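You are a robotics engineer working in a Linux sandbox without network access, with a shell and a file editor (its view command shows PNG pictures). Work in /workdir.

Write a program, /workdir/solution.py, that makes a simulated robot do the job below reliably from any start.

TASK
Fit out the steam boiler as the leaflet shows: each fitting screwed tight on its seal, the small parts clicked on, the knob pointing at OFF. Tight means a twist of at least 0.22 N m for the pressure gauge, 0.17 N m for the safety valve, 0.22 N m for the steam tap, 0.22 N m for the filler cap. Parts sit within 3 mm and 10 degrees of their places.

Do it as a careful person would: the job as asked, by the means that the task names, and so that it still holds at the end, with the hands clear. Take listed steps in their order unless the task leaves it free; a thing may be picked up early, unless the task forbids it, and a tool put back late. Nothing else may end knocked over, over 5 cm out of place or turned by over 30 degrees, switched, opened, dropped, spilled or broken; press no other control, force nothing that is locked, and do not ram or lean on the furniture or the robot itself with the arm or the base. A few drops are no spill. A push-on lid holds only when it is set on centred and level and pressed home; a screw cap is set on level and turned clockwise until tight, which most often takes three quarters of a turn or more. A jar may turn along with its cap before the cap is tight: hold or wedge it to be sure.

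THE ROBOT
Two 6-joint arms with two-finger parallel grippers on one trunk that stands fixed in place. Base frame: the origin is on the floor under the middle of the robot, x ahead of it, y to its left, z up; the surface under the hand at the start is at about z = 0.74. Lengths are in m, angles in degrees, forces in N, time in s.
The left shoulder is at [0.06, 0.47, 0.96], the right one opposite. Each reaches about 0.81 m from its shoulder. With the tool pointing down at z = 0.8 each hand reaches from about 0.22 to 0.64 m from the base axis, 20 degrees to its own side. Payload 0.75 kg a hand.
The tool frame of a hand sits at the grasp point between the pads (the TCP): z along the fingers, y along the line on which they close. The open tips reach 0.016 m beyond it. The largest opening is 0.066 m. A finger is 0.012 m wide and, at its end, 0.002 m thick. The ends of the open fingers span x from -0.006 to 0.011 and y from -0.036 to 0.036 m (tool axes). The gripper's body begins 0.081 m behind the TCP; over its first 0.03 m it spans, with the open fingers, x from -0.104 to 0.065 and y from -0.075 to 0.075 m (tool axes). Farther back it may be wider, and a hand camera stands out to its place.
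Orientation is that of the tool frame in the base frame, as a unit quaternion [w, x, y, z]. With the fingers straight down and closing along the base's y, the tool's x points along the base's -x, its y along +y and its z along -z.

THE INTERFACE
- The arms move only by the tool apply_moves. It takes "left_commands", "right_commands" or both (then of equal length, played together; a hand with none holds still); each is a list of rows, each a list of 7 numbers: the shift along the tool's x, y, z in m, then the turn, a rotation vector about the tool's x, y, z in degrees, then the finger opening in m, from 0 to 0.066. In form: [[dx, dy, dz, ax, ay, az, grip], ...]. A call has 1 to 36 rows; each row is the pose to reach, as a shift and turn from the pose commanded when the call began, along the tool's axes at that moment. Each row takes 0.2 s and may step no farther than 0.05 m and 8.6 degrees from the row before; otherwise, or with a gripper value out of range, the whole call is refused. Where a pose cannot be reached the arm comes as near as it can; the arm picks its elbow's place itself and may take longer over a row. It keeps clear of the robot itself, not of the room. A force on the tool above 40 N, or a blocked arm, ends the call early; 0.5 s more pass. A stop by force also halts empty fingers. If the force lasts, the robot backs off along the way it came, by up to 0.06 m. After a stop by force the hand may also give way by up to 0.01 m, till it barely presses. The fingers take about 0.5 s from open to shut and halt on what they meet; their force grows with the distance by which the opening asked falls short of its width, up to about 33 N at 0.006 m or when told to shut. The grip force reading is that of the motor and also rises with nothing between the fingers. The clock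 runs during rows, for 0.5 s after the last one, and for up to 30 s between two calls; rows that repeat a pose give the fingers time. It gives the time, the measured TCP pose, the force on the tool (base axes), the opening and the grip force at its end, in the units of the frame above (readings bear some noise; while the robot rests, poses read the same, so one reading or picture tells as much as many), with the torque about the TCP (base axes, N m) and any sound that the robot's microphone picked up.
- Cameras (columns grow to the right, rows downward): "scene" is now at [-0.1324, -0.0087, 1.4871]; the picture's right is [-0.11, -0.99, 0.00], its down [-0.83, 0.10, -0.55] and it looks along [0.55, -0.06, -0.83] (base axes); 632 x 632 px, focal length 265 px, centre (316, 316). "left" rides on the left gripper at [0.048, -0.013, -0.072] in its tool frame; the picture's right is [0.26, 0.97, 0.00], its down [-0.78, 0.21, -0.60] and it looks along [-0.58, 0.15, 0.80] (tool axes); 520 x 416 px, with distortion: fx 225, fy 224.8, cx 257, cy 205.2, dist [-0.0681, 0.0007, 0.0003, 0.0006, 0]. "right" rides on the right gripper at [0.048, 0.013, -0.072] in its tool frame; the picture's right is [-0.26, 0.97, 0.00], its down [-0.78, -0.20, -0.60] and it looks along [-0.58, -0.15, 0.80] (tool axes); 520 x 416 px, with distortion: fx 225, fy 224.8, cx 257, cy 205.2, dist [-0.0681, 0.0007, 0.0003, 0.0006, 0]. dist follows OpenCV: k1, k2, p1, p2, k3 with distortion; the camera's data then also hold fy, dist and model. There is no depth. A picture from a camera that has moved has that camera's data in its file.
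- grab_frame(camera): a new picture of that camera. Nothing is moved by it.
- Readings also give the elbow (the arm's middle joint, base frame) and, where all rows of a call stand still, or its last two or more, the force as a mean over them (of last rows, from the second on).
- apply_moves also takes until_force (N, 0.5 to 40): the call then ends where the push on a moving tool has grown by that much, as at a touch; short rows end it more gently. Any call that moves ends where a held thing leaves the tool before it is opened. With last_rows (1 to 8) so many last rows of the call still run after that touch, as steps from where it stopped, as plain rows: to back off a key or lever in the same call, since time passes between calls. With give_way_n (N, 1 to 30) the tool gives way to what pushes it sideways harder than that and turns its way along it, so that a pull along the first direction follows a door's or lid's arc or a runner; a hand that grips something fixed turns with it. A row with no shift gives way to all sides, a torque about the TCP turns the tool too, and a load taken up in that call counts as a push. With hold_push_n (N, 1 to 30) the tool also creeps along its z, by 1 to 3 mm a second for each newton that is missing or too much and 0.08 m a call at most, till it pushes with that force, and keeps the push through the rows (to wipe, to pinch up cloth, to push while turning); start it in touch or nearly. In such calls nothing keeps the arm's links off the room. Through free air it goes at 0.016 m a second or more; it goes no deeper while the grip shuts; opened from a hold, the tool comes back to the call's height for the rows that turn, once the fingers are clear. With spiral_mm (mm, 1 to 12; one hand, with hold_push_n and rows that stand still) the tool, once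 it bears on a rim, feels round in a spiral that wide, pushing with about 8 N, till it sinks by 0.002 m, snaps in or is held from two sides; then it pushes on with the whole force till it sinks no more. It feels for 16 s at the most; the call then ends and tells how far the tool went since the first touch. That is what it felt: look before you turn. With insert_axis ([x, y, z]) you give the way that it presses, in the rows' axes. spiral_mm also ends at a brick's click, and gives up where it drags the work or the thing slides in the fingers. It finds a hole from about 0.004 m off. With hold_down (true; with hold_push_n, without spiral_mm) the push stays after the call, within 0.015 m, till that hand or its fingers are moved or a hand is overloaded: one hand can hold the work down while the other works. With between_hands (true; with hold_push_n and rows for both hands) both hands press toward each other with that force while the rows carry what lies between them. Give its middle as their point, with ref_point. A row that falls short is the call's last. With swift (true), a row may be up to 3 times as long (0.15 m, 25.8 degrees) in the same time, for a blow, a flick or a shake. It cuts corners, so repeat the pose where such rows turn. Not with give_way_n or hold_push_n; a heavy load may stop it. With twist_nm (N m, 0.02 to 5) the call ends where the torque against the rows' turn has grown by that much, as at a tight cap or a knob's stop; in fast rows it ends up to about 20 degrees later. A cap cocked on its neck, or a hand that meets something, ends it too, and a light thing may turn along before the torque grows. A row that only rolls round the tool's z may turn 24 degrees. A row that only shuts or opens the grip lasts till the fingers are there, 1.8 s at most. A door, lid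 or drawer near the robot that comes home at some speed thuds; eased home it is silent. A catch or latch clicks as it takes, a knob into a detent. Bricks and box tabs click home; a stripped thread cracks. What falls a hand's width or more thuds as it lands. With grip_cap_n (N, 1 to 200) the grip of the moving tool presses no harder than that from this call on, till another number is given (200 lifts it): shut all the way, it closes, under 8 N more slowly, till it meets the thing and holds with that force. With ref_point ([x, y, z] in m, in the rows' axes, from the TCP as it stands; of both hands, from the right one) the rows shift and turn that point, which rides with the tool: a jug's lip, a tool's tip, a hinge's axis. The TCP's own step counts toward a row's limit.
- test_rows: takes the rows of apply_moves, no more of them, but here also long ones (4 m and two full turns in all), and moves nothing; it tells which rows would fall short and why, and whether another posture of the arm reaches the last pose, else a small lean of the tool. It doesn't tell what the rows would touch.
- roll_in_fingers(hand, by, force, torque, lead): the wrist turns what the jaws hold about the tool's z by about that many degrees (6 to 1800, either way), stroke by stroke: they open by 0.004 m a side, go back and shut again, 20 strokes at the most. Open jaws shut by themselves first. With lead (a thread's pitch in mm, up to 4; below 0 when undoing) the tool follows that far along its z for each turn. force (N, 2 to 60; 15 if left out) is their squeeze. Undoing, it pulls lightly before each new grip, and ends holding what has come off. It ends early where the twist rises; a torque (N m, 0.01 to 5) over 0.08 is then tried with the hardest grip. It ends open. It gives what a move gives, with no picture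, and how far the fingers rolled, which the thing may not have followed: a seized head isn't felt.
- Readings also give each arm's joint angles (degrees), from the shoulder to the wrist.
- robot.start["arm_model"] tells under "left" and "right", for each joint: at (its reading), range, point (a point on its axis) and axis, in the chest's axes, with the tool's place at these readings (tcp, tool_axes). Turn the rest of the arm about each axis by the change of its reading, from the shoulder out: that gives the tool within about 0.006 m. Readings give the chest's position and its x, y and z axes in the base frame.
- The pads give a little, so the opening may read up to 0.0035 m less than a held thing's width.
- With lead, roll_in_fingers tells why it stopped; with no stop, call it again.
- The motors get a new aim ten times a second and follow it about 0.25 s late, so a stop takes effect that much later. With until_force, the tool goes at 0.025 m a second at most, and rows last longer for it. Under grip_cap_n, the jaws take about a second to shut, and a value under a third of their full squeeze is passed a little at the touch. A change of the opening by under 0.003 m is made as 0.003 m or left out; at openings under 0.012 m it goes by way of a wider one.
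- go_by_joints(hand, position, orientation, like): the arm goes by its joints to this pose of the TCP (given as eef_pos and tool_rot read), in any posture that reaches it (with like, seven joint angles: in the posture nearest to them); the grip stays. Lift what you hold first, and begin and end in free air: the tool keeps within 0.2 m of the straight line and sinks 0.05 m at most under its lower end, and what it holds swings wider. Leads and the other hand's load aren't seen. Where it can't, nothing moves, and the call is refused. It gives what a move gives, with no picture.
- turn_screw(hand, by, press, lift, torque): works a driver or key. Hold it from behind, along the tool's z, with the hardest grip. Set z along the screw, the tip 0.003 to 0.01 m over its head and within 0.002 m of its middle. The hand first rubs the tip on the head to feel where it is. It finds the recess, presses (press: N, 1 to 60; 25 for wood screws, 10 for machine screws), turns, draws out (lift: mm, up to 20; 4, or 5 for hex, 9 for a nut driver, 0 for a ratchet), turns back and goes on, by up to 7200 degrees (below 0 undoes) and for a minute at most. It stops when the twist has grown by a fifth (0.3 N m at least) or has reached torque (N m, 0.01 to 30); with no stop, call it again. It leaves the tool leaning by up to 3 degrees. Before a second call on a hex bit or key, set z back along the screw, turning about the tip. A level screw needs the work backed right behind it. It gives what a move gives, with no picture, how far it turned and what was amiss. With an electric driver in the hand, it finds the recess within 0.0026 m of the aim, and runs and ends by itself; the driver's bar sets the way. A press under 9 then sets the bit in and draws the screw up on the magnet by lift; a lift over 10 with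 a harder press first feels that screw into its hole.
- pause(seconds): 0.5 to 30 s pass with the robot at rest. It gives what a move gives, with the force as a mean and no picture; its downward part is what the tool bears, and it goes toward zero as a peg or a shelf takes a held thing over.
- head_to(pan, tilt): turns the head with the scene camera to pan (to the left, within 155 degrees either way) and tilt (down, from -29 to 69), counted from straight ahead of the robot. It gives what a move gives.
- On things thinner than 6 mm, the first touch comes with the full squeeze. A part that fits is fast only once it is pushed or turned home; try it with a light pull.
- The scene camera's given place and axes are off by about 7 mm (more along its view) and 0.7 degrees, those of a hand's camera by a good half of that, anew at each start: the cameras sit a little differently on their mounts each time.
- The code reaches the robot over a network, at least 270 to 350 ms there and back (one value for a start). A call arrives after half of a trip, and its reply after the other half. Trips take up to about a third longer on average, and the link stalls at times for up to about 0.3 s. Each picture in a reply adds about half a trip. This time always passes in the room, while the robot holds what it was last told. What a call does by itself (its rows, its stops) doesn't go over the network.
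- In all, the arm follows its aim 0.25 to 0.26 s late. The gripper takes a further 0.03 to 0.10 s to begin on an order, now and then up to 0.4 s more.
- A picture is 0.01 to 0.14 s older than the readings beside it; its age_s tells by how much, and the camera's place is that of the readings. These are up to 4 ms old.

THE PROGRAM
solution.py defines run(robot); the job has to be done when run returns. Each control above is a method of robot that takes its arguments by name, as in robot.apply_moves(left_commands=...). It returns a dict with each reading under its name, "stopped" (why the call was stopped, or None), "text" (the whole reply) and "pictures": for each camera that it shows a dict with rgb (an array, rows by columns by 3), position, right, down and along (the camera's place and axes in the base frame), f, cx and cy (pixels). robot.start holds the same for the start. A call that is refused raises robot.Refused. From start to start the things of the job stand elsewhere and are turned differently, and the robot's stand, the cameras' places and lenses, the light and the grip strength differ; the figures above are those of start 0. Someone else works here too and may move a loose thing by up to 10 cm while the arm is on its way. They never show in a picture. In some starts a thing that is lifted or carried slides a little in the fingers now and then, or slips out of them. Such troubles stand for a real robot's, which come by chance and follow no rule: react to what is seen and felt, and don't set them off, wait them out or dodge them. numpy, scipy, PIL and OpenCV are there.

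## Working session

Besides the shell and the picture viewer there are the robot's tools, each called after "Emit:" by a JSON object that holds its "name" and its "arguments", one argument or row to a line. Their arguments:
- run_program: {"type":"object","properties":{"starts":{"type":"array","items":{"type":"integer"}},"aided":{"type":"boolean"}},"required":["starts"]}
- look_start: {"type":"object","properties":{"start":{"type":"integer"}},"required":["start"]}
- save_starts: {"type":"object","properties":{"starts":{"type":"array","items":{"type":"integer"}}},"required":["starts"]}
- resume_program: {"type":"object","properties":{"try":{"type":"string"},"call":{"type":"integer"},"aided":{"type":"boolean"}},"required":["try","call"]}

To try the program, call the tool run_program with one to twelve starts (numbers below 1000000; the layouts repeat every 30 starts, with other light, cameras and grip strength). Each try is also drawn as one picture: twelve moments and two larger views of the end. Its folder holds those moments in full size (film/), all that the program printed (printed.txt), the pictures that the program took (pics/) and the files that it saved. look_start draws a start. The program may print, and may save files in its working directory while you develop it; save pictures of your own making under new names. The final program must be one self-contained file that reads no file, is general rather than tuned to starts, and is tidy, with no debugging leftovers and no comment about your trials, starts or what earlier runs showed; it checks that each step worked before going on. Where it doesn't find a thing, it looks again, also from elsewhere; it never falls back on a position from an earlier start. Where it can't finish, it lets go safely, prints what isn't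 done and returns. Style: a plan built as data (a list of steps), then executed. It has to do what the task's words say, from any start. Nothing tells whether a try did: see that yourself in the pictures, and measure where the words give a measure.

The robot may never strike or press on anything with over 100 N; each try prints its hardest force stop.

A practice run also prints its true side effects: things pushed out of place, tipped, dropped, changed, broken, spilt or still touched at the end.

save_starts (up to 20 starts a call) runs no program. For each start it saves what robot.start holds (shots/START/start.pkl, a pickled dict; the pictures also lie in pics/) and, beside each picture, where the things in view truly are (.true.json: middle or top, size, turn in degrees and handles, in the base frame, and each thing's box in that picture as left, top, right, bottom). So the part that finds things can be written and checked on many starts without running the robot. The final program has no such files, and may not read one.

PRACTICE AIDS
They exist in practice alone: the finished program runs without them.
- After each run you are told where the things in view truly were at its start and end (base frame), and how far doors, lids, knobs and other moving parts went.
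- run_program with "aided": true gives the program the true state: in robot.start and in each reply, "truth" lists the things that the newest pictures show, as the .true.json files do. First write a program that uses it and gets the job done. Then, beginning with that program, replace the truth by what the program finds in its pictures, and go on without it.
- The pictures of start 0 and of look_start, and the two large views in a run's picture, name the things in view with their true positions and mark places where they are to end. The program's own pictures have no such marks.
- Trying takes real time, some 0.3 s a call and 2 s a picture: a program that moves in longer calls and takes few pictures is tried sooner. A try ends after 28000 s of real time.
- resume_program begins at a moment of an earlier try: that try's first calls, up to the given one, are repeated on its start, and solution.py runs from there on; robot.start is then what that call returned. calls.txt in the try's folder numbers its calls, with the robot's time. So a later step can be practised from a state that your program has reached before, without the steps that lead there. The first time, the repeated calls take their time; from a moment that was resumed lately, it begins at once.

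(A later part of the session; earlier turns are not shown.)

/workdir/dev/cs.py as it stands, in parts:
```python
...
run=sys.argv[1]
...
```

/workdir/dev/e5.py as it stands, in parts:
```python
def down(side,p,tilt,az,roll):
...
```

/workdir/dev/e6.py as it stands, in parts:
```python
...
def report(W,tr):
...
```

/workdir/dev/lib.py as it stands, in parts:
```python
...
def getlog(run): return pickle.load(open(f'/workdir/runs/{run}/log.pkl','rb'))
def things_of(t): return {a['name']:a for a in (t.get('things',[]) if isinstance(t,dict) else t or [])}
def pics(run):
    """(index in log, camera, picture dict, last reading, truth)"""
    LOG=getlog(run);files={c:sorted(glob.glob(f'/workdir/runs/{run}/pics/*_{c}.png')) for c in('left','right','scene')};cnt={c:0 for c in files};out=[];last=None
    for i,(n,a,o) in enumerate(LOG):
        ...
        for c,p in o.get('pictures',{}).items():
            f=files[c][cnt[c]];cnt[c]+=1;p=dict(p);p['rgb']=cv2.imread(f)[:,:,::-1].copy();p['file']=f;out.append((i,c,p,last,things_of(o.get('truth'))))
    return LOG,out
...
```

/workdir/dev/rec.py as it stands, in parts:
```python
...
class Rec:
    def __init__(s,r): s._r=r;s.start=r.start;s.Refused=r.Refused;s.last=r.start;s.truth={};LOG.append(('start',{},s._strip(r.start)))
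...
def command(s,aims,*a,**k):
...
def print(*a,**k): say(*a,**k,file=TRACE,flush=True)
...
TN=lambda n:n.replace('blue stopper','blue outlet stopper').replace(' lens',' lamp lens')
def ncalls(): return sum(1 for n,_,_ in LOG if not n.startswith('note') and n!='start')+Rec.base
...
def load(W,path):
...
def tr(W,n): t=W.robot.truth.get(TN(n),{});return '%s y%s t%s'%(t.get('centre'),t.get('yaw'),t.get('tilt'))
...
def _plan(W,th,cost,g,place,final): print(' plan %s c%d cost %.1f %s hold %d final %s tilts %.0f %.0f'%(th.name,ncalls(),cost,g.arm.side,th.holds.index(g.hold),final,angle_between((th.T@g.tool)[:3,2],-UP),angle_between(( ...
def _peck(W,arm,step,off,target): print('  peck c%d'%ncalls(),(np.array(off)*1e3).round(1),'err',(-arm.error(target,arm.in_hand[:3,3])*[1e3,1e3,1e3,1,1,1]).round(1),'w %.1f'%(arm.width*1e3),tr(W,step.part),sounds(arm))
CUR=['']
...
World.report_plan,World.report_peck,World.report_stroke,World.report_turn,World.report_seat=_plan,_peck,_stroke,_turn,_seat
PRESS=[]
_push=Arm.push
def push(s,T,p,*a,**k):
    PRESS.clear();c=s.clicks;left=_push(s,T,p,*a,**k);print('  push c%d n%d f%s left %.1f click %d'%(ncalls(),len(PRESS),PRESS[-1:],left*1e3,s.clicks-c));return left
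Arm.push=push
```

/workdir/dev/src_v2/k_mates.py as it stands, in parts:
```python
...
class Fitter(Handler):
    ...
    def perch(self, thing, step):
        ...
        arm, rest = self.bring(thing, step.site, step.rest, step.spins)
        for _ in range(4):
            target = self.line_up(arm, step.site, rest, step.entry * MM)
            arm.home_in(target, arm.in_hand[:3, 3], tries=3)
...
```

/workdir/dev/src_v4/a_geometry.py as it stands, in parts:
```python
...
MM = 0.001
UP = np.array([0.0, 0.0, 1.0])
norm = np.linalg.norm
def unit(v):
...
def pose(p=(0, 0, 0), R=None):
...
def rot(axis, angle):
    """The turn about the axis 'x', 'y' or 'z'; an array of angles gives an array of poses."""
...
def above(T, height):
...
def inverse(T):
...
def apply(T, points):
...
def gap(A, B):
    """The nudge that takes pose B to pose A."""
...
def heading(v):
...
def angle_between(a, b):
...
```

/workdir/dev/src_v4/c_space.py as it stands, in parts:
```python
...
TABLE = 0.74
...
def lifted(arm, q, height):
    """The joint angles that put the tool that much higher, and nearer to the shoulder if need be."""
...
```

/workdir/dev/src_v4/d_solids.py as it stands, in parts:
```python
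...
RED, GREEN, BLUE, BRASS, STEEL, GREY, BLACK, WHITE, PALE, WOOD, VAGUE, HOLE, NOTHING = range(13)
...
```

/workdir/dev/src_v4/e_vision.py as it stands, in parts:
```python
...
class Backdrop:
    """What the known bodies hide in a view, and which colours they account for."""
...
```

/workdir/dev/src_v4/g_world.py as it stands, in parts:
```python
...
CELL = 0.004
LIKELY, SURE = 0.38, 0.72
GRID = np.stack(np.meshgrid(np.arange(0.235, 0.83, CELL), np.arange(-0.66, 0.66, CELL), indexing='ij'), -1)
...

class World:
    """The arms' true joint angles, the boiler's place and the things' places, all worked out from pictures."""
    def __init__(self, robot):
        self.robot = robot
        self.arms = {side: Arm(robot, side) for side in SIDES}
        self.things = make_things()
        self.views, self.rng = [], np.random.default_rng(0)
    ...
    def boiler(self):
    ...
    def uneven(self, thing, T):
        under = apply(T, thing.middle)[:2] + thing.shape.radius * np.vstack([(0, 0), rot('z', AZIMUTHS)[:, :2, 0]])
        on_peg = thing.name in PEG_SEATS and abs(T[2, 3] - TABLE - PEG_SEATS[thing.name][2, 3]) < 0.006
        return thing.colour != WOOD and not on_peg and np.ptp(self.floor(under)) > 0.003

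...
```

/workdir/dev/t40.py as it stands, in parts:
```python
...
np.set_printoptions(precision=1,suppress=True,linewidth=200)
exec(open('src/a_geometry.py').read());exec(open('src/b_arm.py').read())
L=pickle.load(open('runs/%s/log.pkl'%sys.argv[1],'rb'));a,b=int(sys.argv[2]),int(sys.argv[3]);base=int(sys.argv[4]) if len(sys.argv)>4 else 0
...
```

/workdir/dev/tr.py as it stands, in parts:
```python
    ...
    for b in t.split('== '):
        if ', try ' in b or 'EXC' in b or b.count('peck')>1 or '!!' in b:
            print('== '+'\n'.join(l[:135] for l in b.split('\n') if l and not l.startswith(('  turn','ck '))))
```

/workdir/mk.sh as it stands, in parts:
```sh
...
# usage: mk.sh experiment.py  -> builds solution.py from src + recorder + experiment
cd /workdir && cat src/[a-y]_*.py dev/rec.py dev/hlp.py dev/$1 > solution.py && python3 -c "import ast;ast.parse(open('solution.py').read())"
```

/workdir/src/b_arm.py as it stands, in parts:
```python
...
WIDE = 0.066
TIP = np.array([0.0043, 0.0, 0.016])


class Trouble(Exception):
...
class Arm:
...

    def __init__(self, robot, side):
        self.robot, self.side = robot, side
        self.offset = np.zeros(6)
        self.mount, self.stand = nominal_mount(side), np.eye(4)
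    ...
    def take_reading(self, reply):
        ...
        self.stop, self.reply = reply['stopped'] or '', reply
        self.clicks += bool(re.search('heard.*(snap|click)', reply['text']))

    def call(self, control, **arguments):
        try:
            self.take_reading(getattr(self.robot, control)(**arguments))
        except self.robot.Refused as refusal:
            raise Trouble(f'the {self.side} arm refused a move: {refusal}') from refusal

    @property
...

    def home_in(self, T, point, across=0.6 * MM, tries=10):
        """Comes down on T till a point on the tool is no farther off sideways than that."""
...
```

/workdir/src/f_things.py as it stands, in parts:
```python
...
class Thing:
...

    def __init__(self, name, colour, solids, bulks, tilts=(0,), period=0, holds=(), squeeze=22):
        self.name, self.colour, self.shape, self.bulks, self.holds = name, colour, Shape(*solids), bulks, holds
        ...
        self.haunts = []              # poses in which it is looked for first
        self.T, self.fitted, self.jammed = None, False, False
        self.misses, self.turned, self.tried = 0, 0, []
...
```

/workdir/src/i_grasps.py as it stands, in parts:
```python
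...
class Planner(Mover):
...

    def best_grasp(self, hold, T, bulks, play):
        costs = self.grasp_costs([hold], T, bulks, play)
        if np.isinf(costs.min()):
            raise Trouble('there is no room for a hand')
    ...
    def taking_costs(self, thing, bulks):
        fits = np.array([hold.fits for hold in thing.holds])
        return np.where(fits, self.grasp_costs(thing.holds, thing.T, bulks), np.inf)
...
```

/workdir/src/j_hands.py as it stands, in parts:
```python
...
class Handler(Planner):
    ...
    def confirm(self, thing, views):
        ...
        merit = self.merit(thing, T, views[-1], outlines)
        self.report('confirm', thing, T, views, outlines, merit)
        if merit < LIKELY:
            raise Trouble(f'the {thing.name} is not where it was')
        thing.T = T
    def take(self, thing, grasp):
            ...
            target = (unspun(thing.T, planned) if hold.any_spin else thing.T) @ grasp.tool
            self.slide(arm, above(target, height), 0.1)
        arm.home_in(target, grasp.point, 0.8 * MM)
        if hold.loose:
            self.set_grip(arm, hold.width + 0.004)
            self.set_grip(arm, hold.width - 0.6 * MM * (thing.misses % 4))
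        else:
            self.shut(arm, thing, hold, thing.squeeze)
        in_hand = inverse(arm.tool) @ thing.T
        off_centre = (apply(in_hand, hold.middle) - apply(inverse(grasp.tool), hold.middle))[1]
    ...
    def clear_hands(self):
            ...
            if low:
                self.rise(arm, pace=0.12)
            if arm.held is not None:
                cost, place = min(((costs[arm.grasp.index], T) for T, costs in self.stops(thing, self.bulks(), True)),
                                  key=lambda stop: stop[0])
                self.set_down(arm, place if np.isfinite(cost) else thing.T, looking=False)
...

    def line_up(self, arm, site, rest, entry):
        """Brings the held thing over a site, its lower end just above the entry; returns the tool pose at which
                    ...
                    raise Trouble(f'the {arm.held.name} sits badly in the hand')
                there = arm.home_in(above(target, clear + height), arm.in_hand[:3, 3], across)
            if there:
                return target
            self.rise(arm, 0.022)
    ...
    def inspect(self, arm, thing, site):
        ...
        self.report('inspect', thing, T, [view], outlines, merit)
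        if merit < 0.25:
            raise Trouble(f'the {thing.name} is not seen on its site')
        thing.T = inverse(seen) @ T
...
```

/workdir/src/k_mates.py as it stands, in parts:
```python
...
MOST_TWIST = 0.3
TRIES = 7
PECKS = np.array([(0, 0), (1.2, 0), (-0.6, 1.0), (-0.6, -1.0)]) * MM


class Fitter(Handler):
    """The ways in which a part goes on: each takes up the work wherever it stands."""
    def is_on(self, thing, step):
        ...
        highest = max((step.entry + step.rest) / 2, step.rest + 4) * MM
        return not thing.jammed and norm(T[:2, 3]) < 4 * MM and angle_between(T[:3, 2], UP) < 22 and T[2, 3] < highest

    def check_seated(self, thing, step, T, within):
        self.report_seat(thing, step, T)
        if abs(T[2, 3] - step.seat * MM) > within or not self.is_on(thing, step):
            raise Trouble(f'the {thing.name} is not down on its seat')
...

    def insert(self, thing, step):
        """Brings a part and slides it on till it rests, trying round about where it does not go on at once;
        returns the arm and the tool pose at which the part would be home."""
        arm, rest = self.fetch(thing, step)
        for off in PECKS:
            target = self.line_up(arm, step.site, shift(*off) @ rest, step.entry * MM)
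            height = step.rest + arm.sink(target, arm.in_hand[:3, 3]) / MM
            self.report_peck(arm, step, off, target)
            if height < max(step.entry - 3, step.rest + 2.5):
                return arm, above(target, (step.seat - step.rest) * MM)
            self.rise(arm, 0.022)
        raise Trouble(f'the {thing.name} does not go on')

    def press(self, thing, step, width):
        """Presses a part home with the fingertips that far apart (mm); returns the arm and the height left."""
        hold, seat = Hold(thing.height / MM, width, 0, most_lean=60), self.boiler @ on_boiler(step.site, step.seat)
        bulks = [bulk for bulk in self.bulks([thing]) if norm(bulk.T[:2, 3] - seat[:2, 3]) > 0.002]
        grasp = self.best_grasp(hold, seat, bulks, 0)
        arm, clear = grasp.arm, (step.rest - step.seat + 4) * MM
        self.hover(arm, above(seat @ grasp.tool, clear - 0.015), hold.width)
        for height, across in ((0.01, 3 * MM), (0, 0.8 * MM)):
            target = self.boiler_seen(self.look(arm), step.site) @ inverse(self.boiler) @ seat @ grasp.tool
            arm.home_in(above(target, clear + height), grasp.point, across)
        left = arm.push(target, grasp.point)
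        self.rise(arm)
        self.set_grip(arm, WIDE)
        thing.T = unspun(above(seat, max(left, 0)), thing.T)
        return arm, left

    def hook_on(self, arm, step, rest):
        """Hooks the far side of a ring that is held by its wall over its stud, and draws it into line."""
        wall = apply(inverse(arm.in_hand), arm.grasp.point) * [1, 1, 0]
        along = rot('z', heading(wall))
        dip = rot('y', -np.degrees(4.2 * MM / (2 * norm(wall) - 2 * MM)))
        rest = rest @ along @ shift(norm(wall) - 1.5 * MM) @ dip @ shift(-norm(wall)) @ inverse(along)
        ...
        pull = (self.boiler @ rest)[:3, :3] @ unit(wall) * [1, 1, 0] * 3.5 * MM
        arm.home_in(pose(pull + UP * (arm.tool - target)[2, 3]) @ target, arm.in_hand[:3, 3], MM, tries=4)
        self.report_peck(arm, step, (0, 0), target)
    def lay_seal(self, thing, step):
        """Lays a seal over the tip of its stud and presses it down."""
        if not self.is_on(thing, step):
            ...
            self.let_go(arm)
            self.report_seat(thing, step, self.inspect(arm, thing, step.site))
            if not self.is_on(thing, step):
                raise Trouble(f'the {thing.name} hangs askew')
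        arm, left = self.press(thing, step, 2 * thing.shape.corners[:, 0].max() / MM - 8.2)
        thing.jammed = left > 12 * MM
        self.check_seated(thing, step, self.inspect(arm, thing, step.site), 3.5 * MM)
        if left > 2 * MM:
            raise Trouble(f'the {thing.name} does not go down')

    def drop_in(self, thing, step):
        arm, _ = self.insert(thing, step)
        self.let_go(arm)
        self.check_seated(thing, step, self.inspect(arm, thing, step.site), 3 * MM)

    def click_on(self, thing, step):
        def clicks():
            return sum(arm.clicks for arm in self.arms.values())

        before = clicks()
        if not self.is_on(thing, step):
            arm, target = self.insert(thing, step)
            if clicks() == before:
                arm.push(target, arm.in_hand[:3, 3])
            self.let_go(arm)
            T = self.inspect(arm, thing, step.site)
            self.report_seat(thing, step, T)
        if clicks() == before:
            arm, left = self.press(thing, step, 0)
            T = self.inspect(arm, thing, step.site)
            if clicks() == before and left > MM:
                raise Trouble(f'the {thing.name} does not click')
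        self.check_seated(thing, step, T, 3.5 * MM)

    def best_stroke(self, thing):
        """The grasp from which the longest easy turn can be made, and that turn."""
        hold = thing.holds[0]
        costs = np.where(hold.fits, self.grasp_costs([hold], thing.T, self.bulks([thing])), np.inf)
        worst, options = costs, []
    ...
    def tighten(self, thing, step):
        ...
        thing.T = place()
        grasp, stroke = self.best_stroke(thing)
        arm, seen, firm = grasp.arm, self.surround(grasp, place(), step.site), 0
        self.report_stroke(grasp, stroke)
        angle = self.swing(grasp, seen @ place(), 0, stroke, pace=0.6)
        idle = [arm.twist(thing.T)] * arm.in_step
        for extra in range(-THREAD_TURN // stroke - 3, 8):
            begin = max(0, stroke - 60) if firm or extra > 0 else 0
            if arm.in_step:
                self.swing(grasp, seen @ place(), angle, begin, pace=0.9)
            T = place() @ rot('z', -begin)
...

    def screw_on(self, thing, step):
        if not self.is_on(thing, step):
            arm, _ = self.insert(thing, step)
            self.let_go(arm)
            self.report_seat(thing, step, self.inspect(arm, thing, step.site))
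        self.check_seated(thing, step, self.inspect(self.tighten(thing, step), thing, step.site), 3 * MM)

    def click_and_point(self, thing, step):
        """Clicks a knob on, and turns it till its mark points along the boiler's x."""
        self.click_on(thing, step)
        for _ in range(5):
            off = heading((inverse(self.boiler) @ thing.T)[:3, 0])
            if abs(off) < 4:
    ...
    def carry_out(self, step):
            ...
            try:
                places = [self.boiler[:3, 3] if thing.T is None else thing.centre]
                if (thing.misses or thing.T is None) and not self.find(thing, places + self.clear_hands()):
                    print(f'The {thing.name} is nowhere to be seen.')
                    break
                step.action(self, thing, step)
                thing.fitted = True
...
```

View /tmp/m.png

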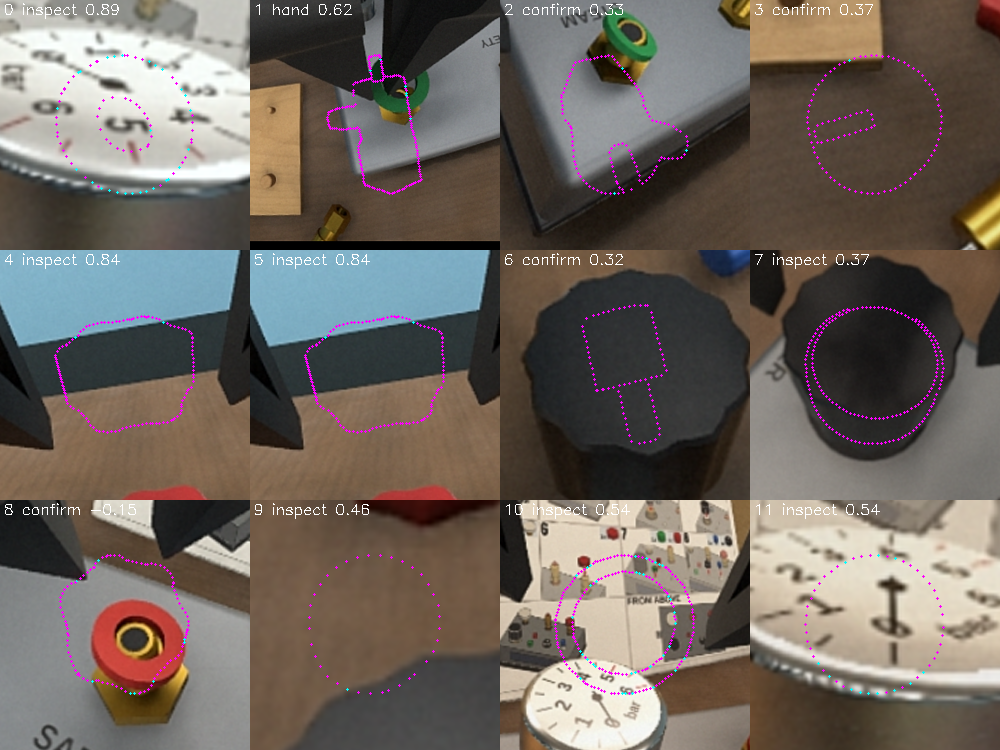

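```bash
cd /workdir/dev; sed -i "s|sorted(glob.glob(f'/workdir/runs/{run}/pics/\*_{c}.png'))|sorted(glob.glob(f'/workdir/runs/{run}/pics/*_{c}.png'),key=lambda f:int(os.path.basename(f).split('_')[0]))|" lib.py; sed -i "s|p\['rgb'\]=cv2.imread(f)\[:,:,::-1\].copy();p\['file'\]=f|p=Lazy(p);p['file']=f|" lib.py; sed -i "s|^def pics(run):|class Lazy(dict):\n    def __missing__(s,k):\n        if k=='rgb': return cv2.imread(s['file'])[:,:,::-1].copy()\n        raise KeyError(k)\ndef pics(run):|" lib.py; python3 mf.py 33:311 33:862 33:1470 36:1311 36:1786 37:858 38:1416 42:85 42:1312 43:1164 43:371 37:257 >/dev/null
```

```text
(no output)
```

View /tmp/m.png

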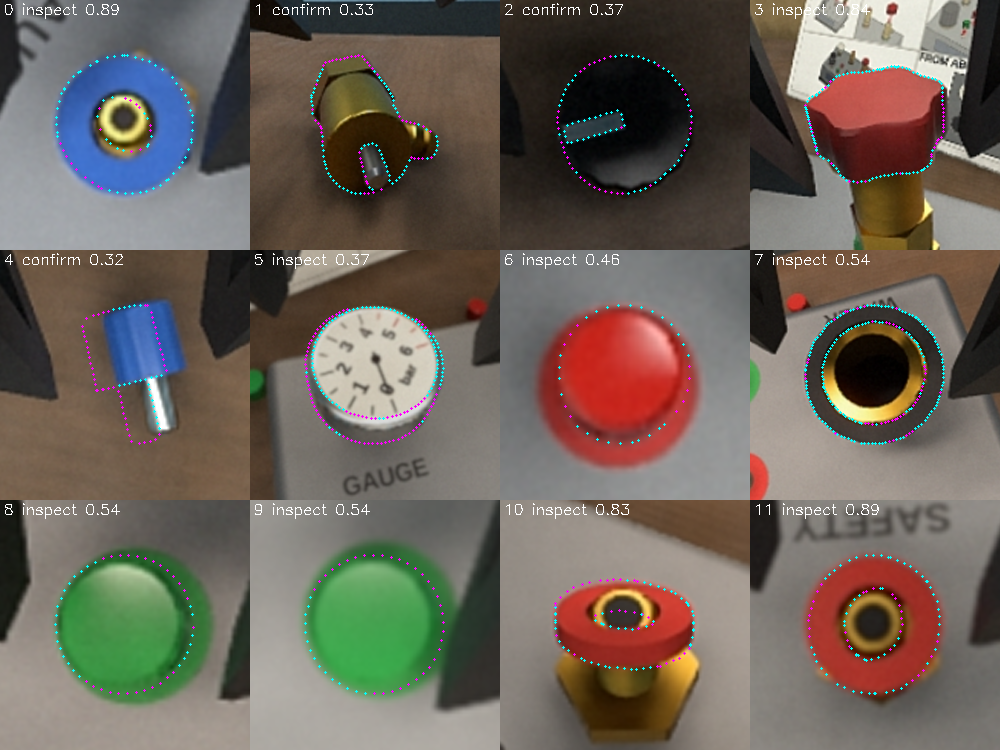

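```bash
cd /workdir/dev; cat > t63.py <<'E'
from lib import *
def show(run,name,a,b,step=1):
    L=getlog(run);c=0;out=[];tr={}
    for n,k,o in L:
        if n.startswith('note') or n=='start': continue
        c+=1;tr={**tr,**things_of(o.get('truth'))}
        if a<=c<=b and n=='apply_moves':
            s='left' if 'left_commands' in k else 'right';w,x,y,z=o[s+'_tool_rot'];T=pose(o[s+'_eef_pos'],Rotation.from_quat([x,y,z,w]).as_matrix());t=tr.get(name,{})
            tip=apply(T,TIP)*1e3;out.append('%d:(%.0f %.0f %.0f) %.0f/%s'%(c,*(tip-[400,0,800]),t['centre'][2]*1e3-800,t['tilt']))
    print(run[4:],name,s,'lean %.0f'%angle_between(T[:3,2],-UP),'xdir %.0f'%heading(T[:3,0]),' '.join(out[::step]))
show('069_start42','red seal',313,330);show('069_start43','red seal',350,368);show('069_start37','red seal',280,297,2);show('069_start42','red seal',395,412,2);show('069_start43','red seal',440,454,2)
E
python3 t63.py; python3 cs.py 069_start36 1306-1309 1333-1341 | cut -c1-170
```

```text
start42 red seal right lean 12 xdir 12 313:(98 -101 67) 62/0 314:(98 -101 66) 62/0 315:(98 -101 65) 62/0 316:(98 -102 65) 62/0 317:(99 -101 65) 62/0 318:(100 -100 65) 62/0 319:(100 -100 65) 62/0 320:(100 -100 64) 61/8 321:(100 -100 64) 61/8 322:(100 -100 64) 61/8 323:(100 -100 63) 60/15 324:(100 -100 62) 60/21 325:(100 -100 62) 59/24 326:(100 -100 61) 59/23 327:(100 -100 61) 59/23 328:(100 -100 61) 59/22 329:(100 -100 61) 58/20 330:(100 -100 61) 58/20
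start43 red seal right lean 26 xdir -137 350:(95 -41 72) 63/5 351:(96 -42 71) 63/5 352:(97 -42 71) 63/5 353:(96 -41 71) 63/5 354:(97 -40 70) 62/9 355:(98 -39 68) 61/22 356:(98 -39 68) 61/22 357:(97 -38 68) 61/22 358:(98 -38 67) 60/28 359:(97 -37 67) 60/28 360:(98 -37 66) 60/28 361:(98 -36 66) 60/28 362:(98 -36 66) 60/28 363:(98 -36 66) 60/28 364:(98 -35 65) 60/28 365:(98 -34 65) 60/28 366:(98 -34 64) 60/28 367:(98 -34 64) 60/29 368:(99 -34 64) 60/29
start37 red seal left lean 16 xdir -15 280:(99 100 72) 63/2 282:(99 100 72) 63/2 284:(100 101 68) 63/2 286:(100 101 68) 62/3 288:(99 101 66) 61/11 290:(100 101 62) 57/13 292:(99 101 54) 49/10 294:(100 100 52) 47/0 296:(100 100 52) 47/0
start42 red seal right lean 12 xdir 11 395:(99 -101 66) 59/20 397:(101 -100 65) 59/20 399:(101 -100 61) 59/20 401:(101 -100 61) 59/20 403:(101 -100 61) 59/20 405:(101 -100 61) 59/20 407:(100 -100 57) 55/5 409:(99 -100 50) 48/4 411:(100 -100 49) 47/0
start43 red seal right lean 26 xdir -138 440:(96 -40 72) 60/29 442:(96 -39 69) 60/29 444:(98 -40 69) 60/28 446:(98 -40 68) 60/28 448:(99 -40 67) 60/27 450:(99 -38 65) 59/25 452:(99 -38 65) 59/25 454:(100 -38 66) 59/24
1306 ap r 2 p [540. -36. 923.] q [42. 40. 62. -1. 43. -1.] F [-13. -13.  14.] w37.2/0.0 g19 
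1307 ap r 2 p [540. -36. 921.] q [42. 40. 62. -2. 43. -1.] F [ 3.  1. 22.] w37.4/0.0 g21 
1308 ap r 5 p [534. -42. 883.] q [42. 43. 62. -1. 44. -2.] F [-4. -4.  1.] w28.6/0.0 g20 in row 1 (right hand): the held thing left the tool; the comma
1309 ap r 2 p [534. -42. 883.] q [42. 43. 63. -1. 44. -2.] F [-6. -5. -0.] w46.4/46.0 g0 
1333 ap r 2 p [538. -44. 931.] q [ 38.  36.  70.  20.  35. 145.] F [10.  8. 23.] w35.1/0.0 g19 
1334 ap r 2 p [538. -44. 930.] q [ 38.  36.  70.  19.  35. 146.] F [-4. -3. 21.] w35.1/0.0 g19 
1335 ap r 2 p [538. -44. 929.] q [ 38.  36.  71.  19.  35. 146.] F [ 7.  6. 27.] w35.1/0.0 g20 
1336 ap r 2 p [538. -43. 927.] q [ 38.  36.  71.  19.  34. 146.] F [-3. -0. 26.] w35.3/0.0 g20 
1337 ap r 7 p [538. -44. 928.] q [ 38.  36.  71.  19.  34. 146.] F [-6. -6. -3.] w35.3/0.0 g20 
1338 ap r 5 p [537. -43. 963.] q [ 38.  34.  67.  17.  40. 149.] F [-1. -0. -9.] w35.3/0.0 g20 
1339 ap r 2 p [537. -44. 965.] q [ 38.  34.  67.  17.  40. 149.] F [-2.  0. -8.] w65.9/66.0 g0 
1340 pic right
1341 ap r 2 p [536. -44. 964.] q [ 38.  34.  67.  17.  40. 149.] F [-2. -0. -4.] w65.9/66.0 g0 
```

```bash
cd /workdir && python3 - <<'E'
import sys;sys.path.insert(0,'dev')
from sub import sub
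# --- both arms take every reading; a stop resets both aims
sub('b',"""    def __init__(self, robot, side):
        self.robot, self.side = robot, side
""","""    def __init__(self, robot, side, pair):
        self.robot, self.side, self.pair = robot, side, pair
""")
sub('b',"""        self.clicks += bool(""","""        self.in_step &= not self.stop  # a stop of either arm resets what both were told
        self.clicks += bool(""")
sub('b',"""            self.take_reading(getattr(self.robot, control)(**arguments))
        except self.robot.Refused as refusal:
            raise Trouble(f'the {self.side} arm refused a move: {refusal}') from refusal
""","""            reply = getattr(self.robot, control)(**arguments)
        except self.robot.Refused as refusal:
            raise Trouble(f'the {self.side} arm refused a move: {refusal}') from refusal
        for arm in self.pair.values():
            arm.take_reading(reply)
""")
sub('g',"        self.arms = {side: Arm(robot, side) for side in SIDES}\n","        self.arms = {}\n        self.arms.update({side: Arm(robot, side, self.arms) for side in SIDES})\n")
s=open('src/b_arm.py').read()
a=s.index("    def home_in(")
s=s[:a]+'''    def home_in(self, T, point, across=0.6 * MM):
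        """Comes down on T till a point on the tool is no farther off sideways than that, or a few steps at that
        height have not got it there."""
        heights = []
        while len(heights) < 14 and np.sum(np.less(heights, 3 * MM)) < 5:
            error = self.error(T, point)
            heights.append(-error[2])
            if heights[-1] < MM and norm(error[:2]) < across:
                return True
            if heights[-1] > 3 * MM and len(heights) > 3 and heights[-4] - heights[-1] < 1.2 * MM:
                raise Trouble(f'something is in the way of the {self.side} hand')
            self.step_down(error, np.clip(-0.65 * error[2], 0, (6 if error[2] < -0.012 else 3.5) * MM), point)
        return False

    def sink(self, T, point, patience=3):
        """Sinks toward T till it is there or bears lightly on something; returns the height left."""
        heights = [-self.error(T, point)[2]]
        while heights[-1] > 0.5 * MM and (len(heights) <= patience or heights[-1 - patience] - heights[-1] > 1.5 * MM):
            self.step_down(self.error(T, point), 2.5 * MM, point)
            heights.append(-self.error(T, point)[2])
        return heights[-1]

    def rub(self, T, point):
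        """Rubs a point on the tool to and fro over T, line by line, till it drops; returns T moved to that place.
        The shoulder stays as it is, and so does its light push."""
        along = unit(self.tool[:3, 1] * [1, 1, 0])
        axes, weights = np.array([np.cross(along, UP), along]), np.array([5000] * 3 + [1] * 3)
        moves = (np.linalg.pinv(weights[:, None] * jacobian(self.side, self.q, point) * [1, 0, 1, 1, 1, 1]) * weights)[:, :3]
        first = error = self.error(T, point)
        aim, lag, play = self.aim + moves @ (first[:3] * [1, 1, 0]), 0.0, np.array([2.5, -2.5]) * MM
        for i, line in enumerate(RUB_LINES):
            wanted = np.array([line, (-1) ** i * 3 * MM])
            self.insist(self.command([aim + moves @ axes.T @ (wanted + [lag, play[i % 2]])], pace=0.06))
            error = self.error(T, point)
            self.report_rub(axes @ -error[:3], first[2] - error[2])
            if error[2] - first[2] > 1.6 * MM:
                break
            short = wanted + axes @ error[:3]
            lag, play[i % 2] = np.clip([lag + 0.6 * short[0], play[i % 2] + short[1]], -0.009, 0.009)
        self.insist(self.command([aim - moves @ (error[:3] * [1, 1, 0])], pace=0.1))
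        return pose(-error[:3] * [1, 1, 0]) @ T

    def push(self, T, point, hardest, enough=99):
        """Pushes down ever harder, till there is a click or it bears at T with enough force; returns the height
        left."""
        force, clicks, counter = 3, self.clicks, np.zeros(3)
        left = self.sink(T, point)
        while force <= hardest and self.clicks == clicks:
            went = self.bear(pose(counter) @ above(T, left - 0.002), point, force)
            error = self.error(T, point)[:3]
            before, left, counter = left, -error[2], np.clip(counter + error * [0.7, 0.7, 0], -0.005, 0.005)
            self.report_press(force, T, point)
            if not went or left < -2.5 * MM or left < 0.7 * MM and before - left < 0.3 * MM and force >= enough:
                break
            force += 3 * (before - left < 2.5 * MM)
        self.relax()
        return left
'''
s=s.replace("TIP = np.array([0.0043, 0.0, 0.016])\n","TIP = np.array([0.0043, 0.0, 0.016])\nRUB_LINES = np.array([0, 0, 0.7, 1.3, 1.9, 2.5, 3, 1.5, 0, -0.7, -1.3, -1.9, -2.5, -3, -3]) * MM\n")
open('src/b_arm.py','w').write(s)
# --- things
sub('f',"holds=(), squeeze=22):","holds=(), squeeze=30):")
sub('f',"self.T, self.fitted, self.jammed = None, False, False","self.T, self.fitted, self.jammed, self.clicked = None, False, False, False")
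# --- planner: cradle only from the peg
sub('g',"""        on_peg = thing.name in PEG_SEATS and abs(T[2, 3] - TABLE - PEG_SEATS[thing.name][2, 3]) < 0.006
        return thing.colour != WOOD and not on_peg and""","""        return thing.colour != WOOD and not on_peg(thing, T) and""")
sub('g',"class World:","""def on_peg(thing, T):
    return thing.name in PEG_SEATS and abs(T[2, 3] - TABLE - PEG_SEATS[thing.name][2, 3]) < 0.006


class World:""")
sub('i',"fits = np.array([hold.fits for hold in thing.holds])","fits = np.array([hold.fits & (hold.low > 0 or on_peg(thing, thing.T)) for hold in thing.holds])")
sub('i','''    def best_grasp(self, hold, T, bulks, play):
        costs = self.grasp_costs([hold], T, bulks, play)
''','''    def best_grasp(self, hold, T, bulks, across):
        """The easiest grasp without play; its fingers close square to a level direction, if one is given."""
        costs = self.grasp_costs([hold], T, bulks, 0) + 5 * ((T @ hold.tools)[..., :3, 1] @ across) ** 2
''')
# --- hands
sub('j',"""        self.report('confirm', thing, T, views, outlines, merit)
        if merit < LIKELY:
""","""        if merit < 0.5:
            wider = self.try_at(thing, thing.T, [Backdrop(view, self.bodies(view, [thing])) for view in views])
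            merit, T = wider if wider[0] > merit + 0.05 else (merit, T)
        self.report('confirm', thing, T, views, outlines, merit)
        if merit < FAINT:
""")
sub('g',"LIKELY, SURE = 0.38, 0.72","FAINT, LIKELY, SURE = 0.26, 0.38, 0.72")
sub('j',"""            self.slide(arm, above(target, height), 0.1)
""","""            if norm(gap(target, planned @ grasp.tool)[3:]) > 35:
                raise Trouble(f'the {thing.name} lies otherwise than it seemed')
            self.slide(arm, above(target, height), 0.1)
""")
sub('j',"""            self.set_grip(arm, hold.width - 0.6 * MM * (thing.misses % 4))
""","""            self.set_grip(arm, hold.width - 0.6 * MM * (thing.misses % 4))
            if arm.width > hold.width + 0.004:
                raise Trouble(f'the fingers met something beside the {thing.name}')
""")
sub('j',"""            if low:
                self.rise(arm, pace=0.12)
            if arm.held is not None:
""","""            if low and not arm.slide(arm.tool_at(lifted(arm, arm.q, HOVER)), pace=0.12):
                arm.relax()
                arm.held = None
                self.set_grip(arm, arm.spread)
                self.rise(arm, pace=0.12)
            if arm.held is not None:
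""")
sub('j',"""    def line_up(self, arm, site, rest, entry):""","""    def line_up(self, arm, site, rest, entry, within=0.6 * MM):""")
sub('j',"""        for _ in range(4):
            for height, across in ((0.012, 3 * MM), (0.002, 0.6 * MM)):""","""        for tries in range(4):
            for height, across in ((0.012, 3 * MM), (0.002, within)):""")
sub('j',"""                there = arm.home_in(above(target, clear + height), arm.in_hand[:3, 3], across)
            if there:
""","""                arm.home_in(above(target, clear + height), arm.in_hand[:3, 3], across)
            if norm(arm.error(target, arm.in_hand[:3, 3])[:2]) < within * (1.3 + 0.5 * tries):
""")
sub('j',"        if merit < 0.25:\n            raise Trouble(f'the {thing.name} is not seen on its site')","        if merit < FAINT:\n            raise Trouble(f'the {thing.name} is not seen on its site')")
# --- mates
s=open('src/k_mates.py').read()
def cut(s,a,b,new):
    i=s.index(a);j=s.index(b,i);return s[:i]+new+s[j:]
s=cut(s,"PECKS =","\n\n\nclass","").replace("TRIES = 7\n\n\n\n","TRIES = 7\n\n\n")
s=s.replace("angle_between(T[:3, 2], UP) < 22 and T[2, 3] < highest","T[2, 3] < highest \\\n            and angle_between(T[:3, 2], UP) < (50 if thing.name in PEG_SEATS else 22)")
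s=cut(s,"    def insert(","    def hook_on(",'''    def insert(self, thing, step):
        """Brings a part and slides it on till it rests, feeling round where it does not go on at once; returns
        the arm and the tool pose at which the part would be home."""
        arm, rest = self.fetch(thing, step)
        for _ in range(3):
            target, end = self.line_up(arm, step.site, rest, step.entry * MM, MM), arm.in_hand[:3, 3]
            if arm.sink(above(target, (step.entry - step.rest - 3) * MM), end, patience=2) > MM:
                self.report_peck(arm, step, (0, 0), target)
                target = arm.rub(target, end)
            if -arm.error(target, end)[2] < (step.entry - step.rest - 1) * MM and arm.sink(target, end) < 3.5 * MM:
                self.report_peck(arm, step, (1, 1), target)
                return arm, pose(UP * (step.seat - step.rest) * MM - arm.error(target, end)[:3] * [1, 1, 0]) @ target
            self.report_peck(arm, step, (9, 9), target)
            arm.relax()
            self.rise(arm, 0.025)
        raise Trouble(f'the {thing.name} does not go on')

    def press(self, thing, step, width, across=0 * UP, **forces):
        """Presses a part home with the fingertips that far apart (mm); returns the arm and the height left."""
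        hold, seat = Hold(thing.height / MM, width, 0, most_lean=60), self.boiler @ on_boiler(step.site, step.seat)
        bulks = [bulk for bulk in self.bulks([thing]) if norm(bulk.T[:2, 3] - seat[:2, 3]) > 0.002]
        grasp = self.best_grasp(hold, seat, bulks, across)
        arm, clear = grasp.arm, (step.rest - step.seat + 4) * MM
        self.hover(arm, above(seat @ grasp.tool, clear - 0.015), hold.width)
        for height, within in ((0.01, 3 * MM), (0, 0.8 * MM)):
            target = self.boiler_seen(self.look(arm), step.site) @ inverse(self.boiler) @ seat @ grasp.tool
            arm.home_in(above(target, clear + height), grasp.point, within)
        left = arm.push(target, grasp.point, **forces)
        self.rise(arm)
        self.set_grip(arm, WIDE)
        thing.T = unspun(above(seat, max(left, 0)), thing.T)
        return arm, left

''')
s=s.replace("arm.in_hand[:3, 3], MM, tries=4)","arm.in_hand[:3, 3], MM)")
s=cut(s,"            self.report_seat(thing, step, self.inspect(arm, thing, step.site))\n            if not self.is_on","    def drop_in(",'''            self.report_seat(thing, step, self.inspect(arm, thing, step.site))
        across = 0 * UP
        for _ in range(5):
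            if not self.is_on(thing, step):
                raise Trouble(f'the {thing.name} is not on its stud')
            arm, left = self.press(thing, step, 2 * thing.shape.corners[:, 0].max() / MM - 8.2, across, hardest=24, enough=18)
            T, across = self.inspect(arm, thing, step.site), arm.tool[:3, 1]
            self.report_seat(thing, step, T)
            if left < 2 * MM:
                return self.check_seated(thing, step, T, 3.5 * MM)
        thing.jammed = True
        raise Trouble(f'the {thing.name} does not go down')

''').replace('"""Lays a seal over the tip of its stud and presses it down."""','"""Lays a seal over the tip of its stud and presses it down, crosswise each time that it tilts and sticks."""')
s=cut(s,"    def click_on(","    def best_stroke(",'''    def click_on(self, thing, step):
        """Pushes a part on while it is held, and if that brings no click, harder from above."""
        arm = self.arms['left']
        clicks, seat = arm.clicks, self.boiler @ on_boiler(step.site, step.seat)
        try:
            if not thing.clicked and not self.is_on(thing, step):
                arm, target = self.insert(thing, step)
                if arm.clicks == clicks:
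                    arm.push(target, arm.in_hand[:3, 3], hardest=18)
                self.let_go(arm)
            for _ in range(3):
                if thing.clicked or arm.clicks > clicks:
                    thing.T = unspun(seat, thing.T)
                    return arm
                arm, left = self.press(thing, step, 0, hardest=33)
                if left < -3 * MM:
                    raise Trouble(f'the {thing.name} is not on its site')
        finally:
            thing.clicked |= arm.clicks > clicks
        thing.jammed = not thing.clicked
        raise Trouble(f'the {thing.name} does not click')

''')
s=s.replace("""        angle = self.swing(grasp, seen @ place(), 0, stroke, pace=0.6)
        idle = [arm.twist(thing.T)] * arm.in_step
""","""        angle = self.swing(grasp, seen @ place(), 0, stroke, pace=0.6) if thing.turned > THREAD_TURN / 2 else 0
        idle = [arm.twist(thing.T)] * (angle == stroke)
""").replace("""            if arm.in_step:
                self.swing(grasp, seen @ place(), angle, begin, pace=0.9)""","""            if arm.in_step and angle != begin:
                self.swing(grasp, seen @ place(), angle, begin, pace=0.9)""").replace("""                self.set_grip(arm, WIDE)
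                return arm
        raise Trouble(f'the {thing.name} does not come tight')""","""                return self.set_grip(arm, WIDE)
        thing.turned, thing.jammed = 0, thing.misses > 1
        raise Trouble(f'the {thing.name} does not come tight')""")
s=cut(s,"    def screw_on(","            off = heading(",'''    def screw_on(self, thing, step):
        if not self.is_on(thing, step):
            self.let_go(self.insert(thing, step)[0])
        self.tighten(thing, step)

    def click_and_point(self, thing, step):
        """Clicks a knob on, and turns it till its mark points along the boiler's x."""
        arm = self.click_on(thing, step)
        for _ in range(6):
            self.report_seat(thing, step, self.behold(thing, step.site))
''')
s=s.replace("""            self.rise(arm)
            self.check_seated(thing, step, self.inspect(arm, thing, step.site), 3.5 * MM)
        raise Trouble(f'the {thing.name} does not point""","""            self.rise(arm)
        raise Trouble(f'the {thing.name} does not point""").replace("        arm = self.click_on(thing, step)\n","        self.click_on(thing, step)\n").replace("                    thing.T = unspun(seat, thing.T)\n                    return arm\n","                    thing.T = unspun(seat, thing.T)\n                    return\n")
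s=s.replace("""            self.report_seat(thing, step, self.behold(thing, step.site))
            off = heading((inverse(self.boiler) @ thing.T)[:3, 0])
            if abs(off) < 4:
                return
            grasp, stroke = self.best_stroke(thing)
            arm, T = grasp.arm, thing.T @ rot('z', -stroke / 2)
""","""            grasp, stroke = self.best_stroke(thing)
            arm, T = grasp.arm, thing.T @ rot('z', -stroke / 2)
            self.hover(arm, T @ grasp.tool, WIDE)
            off = heading(self.inspect(arm, thing, step.site)[:3, 0])
            self.report_seat(thing, step, inverse(self.boiler @ on_boiler(step.site, 0)) @ thing.T)
            if abs(off) < 4:
                return
            T = unspun(self.boiler @ on_boiler(step.site, step.seat), T)
""")
s=s.replace("""                places = [self.boiler[:3, 3] if thing.T is None else thing.centre]
                if (thing.misses or thing.T is None) and not self.find(thing, places + self.clear_hands()):
                    print(f'The {thing.name} is nowhere to be seen.')
                    break
""","""                if thing.misses or thing.T is None:
                    places = [self.boiler[:3, 3] if thing.T is None else thing.centre] + self.clear_hands()
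                    if not thing.clicked and thing.turned < 180 and not self.find(thing, places):
                        print(f'The {thing.name} is nowhere to be seen.')
                        break
""")
s=s.replace("""        self.report_seat(thing, step, T)
        if abs(T[2, 3] - step.seat""","""        if abs(T[2, 3] - step.seat""")
open('src/k_mates.py','w').write(s)
sub('dev/rec.py',"PRESS=[]\n","""PRESS=[];RUB=[]
Arm.report_rub=lambda a,xy,z:RUB.append('%.1f,%.1f,%.1f'%(*(xy*1e3),z*1e3))
_rub=Arm.rub
def rub(s,*a):
    RUB.clear()
    try: return _rub(s,*a)
    finally: print('  rub n%d'%len(RUB),' '.join(RUB))
Arm.rub=rub
""")
sub('dev/rec.py',"""print('  peck c%d'%ncalls(),(np.array(off)*1e3).round(1),'err'""","""print('  %s c%d'%({0:'touch',1:'in',9:'MISS'}[off[0]],ncalls()),'err'""")
sub('dev/rec.py',"f%s left %.1f click %d'%(ncalls(),len(PRESS),PRESS[-1:],left*1e3,s.clicks-c)","f%d left %.1f click %d'%(ncalls(),len(PRESS),(PRESS or [0])[-1],left*1e3,s.clicks-c),s.side[0],'lean %.0f'%angle_between(s.tool[:3,2],-UP),(s.error(T,p)[:2]*1e3).round(1),s.robot.truth.get(TN(CUR[0]),{}).get('tilt')")
sub('dev/tr.py',"b.count('peck')>1","'MISS' in b")
E
sed -n '/def click_on/,/def best_stroke/p' src/k_mates.py | head -5; head -12 src/k_mates.py; cat > dev/t64.py <<'E'
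from lib import *
for run,names in [('069_start42',['strainer','steam tap']),('069_start43',['blue stopper']),('069_start37',['safety valve','red lens'])]:
    d=pickle.load(open('/workdir/runs/%s/ck_survey.pkl'%run,'rb'));b=d['boiler_guess'][:2,3]+d['errors'][37:39]
    for n in names: T=d['things'][n][0];print(run,n,(T[:3,3]*1e3).round(),'axis',T[:3,2].round(2),'rel boiler',((T[:2,3]-b)*1e3).round(),'boiler',b.round(3),'leaf',d['leaflet'][:2,3].round(3),'yaw %.0f'%heading(d['leaflet'][:3,0]))
E
cd dev; python3 t64.py
```

```text
    def click_on(self, thing, step):
        """Pushes a part on while it is held, and if that brings no click, harder from above."""
        arm = self.arms['left']
        clicks, seat = arm.clicks, self.boiler @ on_boiler(step.site, step.seat)
        try:


# ---------------------------------------------------------------------------- fitting things on the boiler

THREAD_TURN = 1080
MOST_TWIST = 0.3
TRIES = 7


class Fitter(Handler):
    """The ways in which a part goes on: each takes up the work wherever it stands."""

069_start42 strainer [576.  -6. 740.] axis [ 0. -0.  1.] rel boiler [141.  87.] boiler [ 0.43 -0.09] leaf [ 0.7  -0.08] yaw 7
069_start42 steam tap [ 597. -221.  754.] axis [-0.29  0.96 -0.02] rel boiler [ 163. -128.] boiler [ 0.43 -0.09] leaf [ 0.7  -0.08] yaw 7
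069_start43 blue stopper [ 565. -189.  751.] axis [ 0.96 -0.27 -0.01] rel boiler [ 128. -140.] boiler [ 0.44 -0.05] leaf [0.69 0.01] yaw 13
069_start37 safety valve [320.  29. 750.] axis [0.12 0.99 0.03] rel boiler [-117.  -75.] boiler [0.44 0.1 ] leaf [0.7  0.15] yaw 15
069_start37 red lens [599.  73. 740.] axis [0. 0. 1.] rel boiler [162. -32.] boiler [0.44 0.1 ] leaf [0.7  0.15] yaw 15
```

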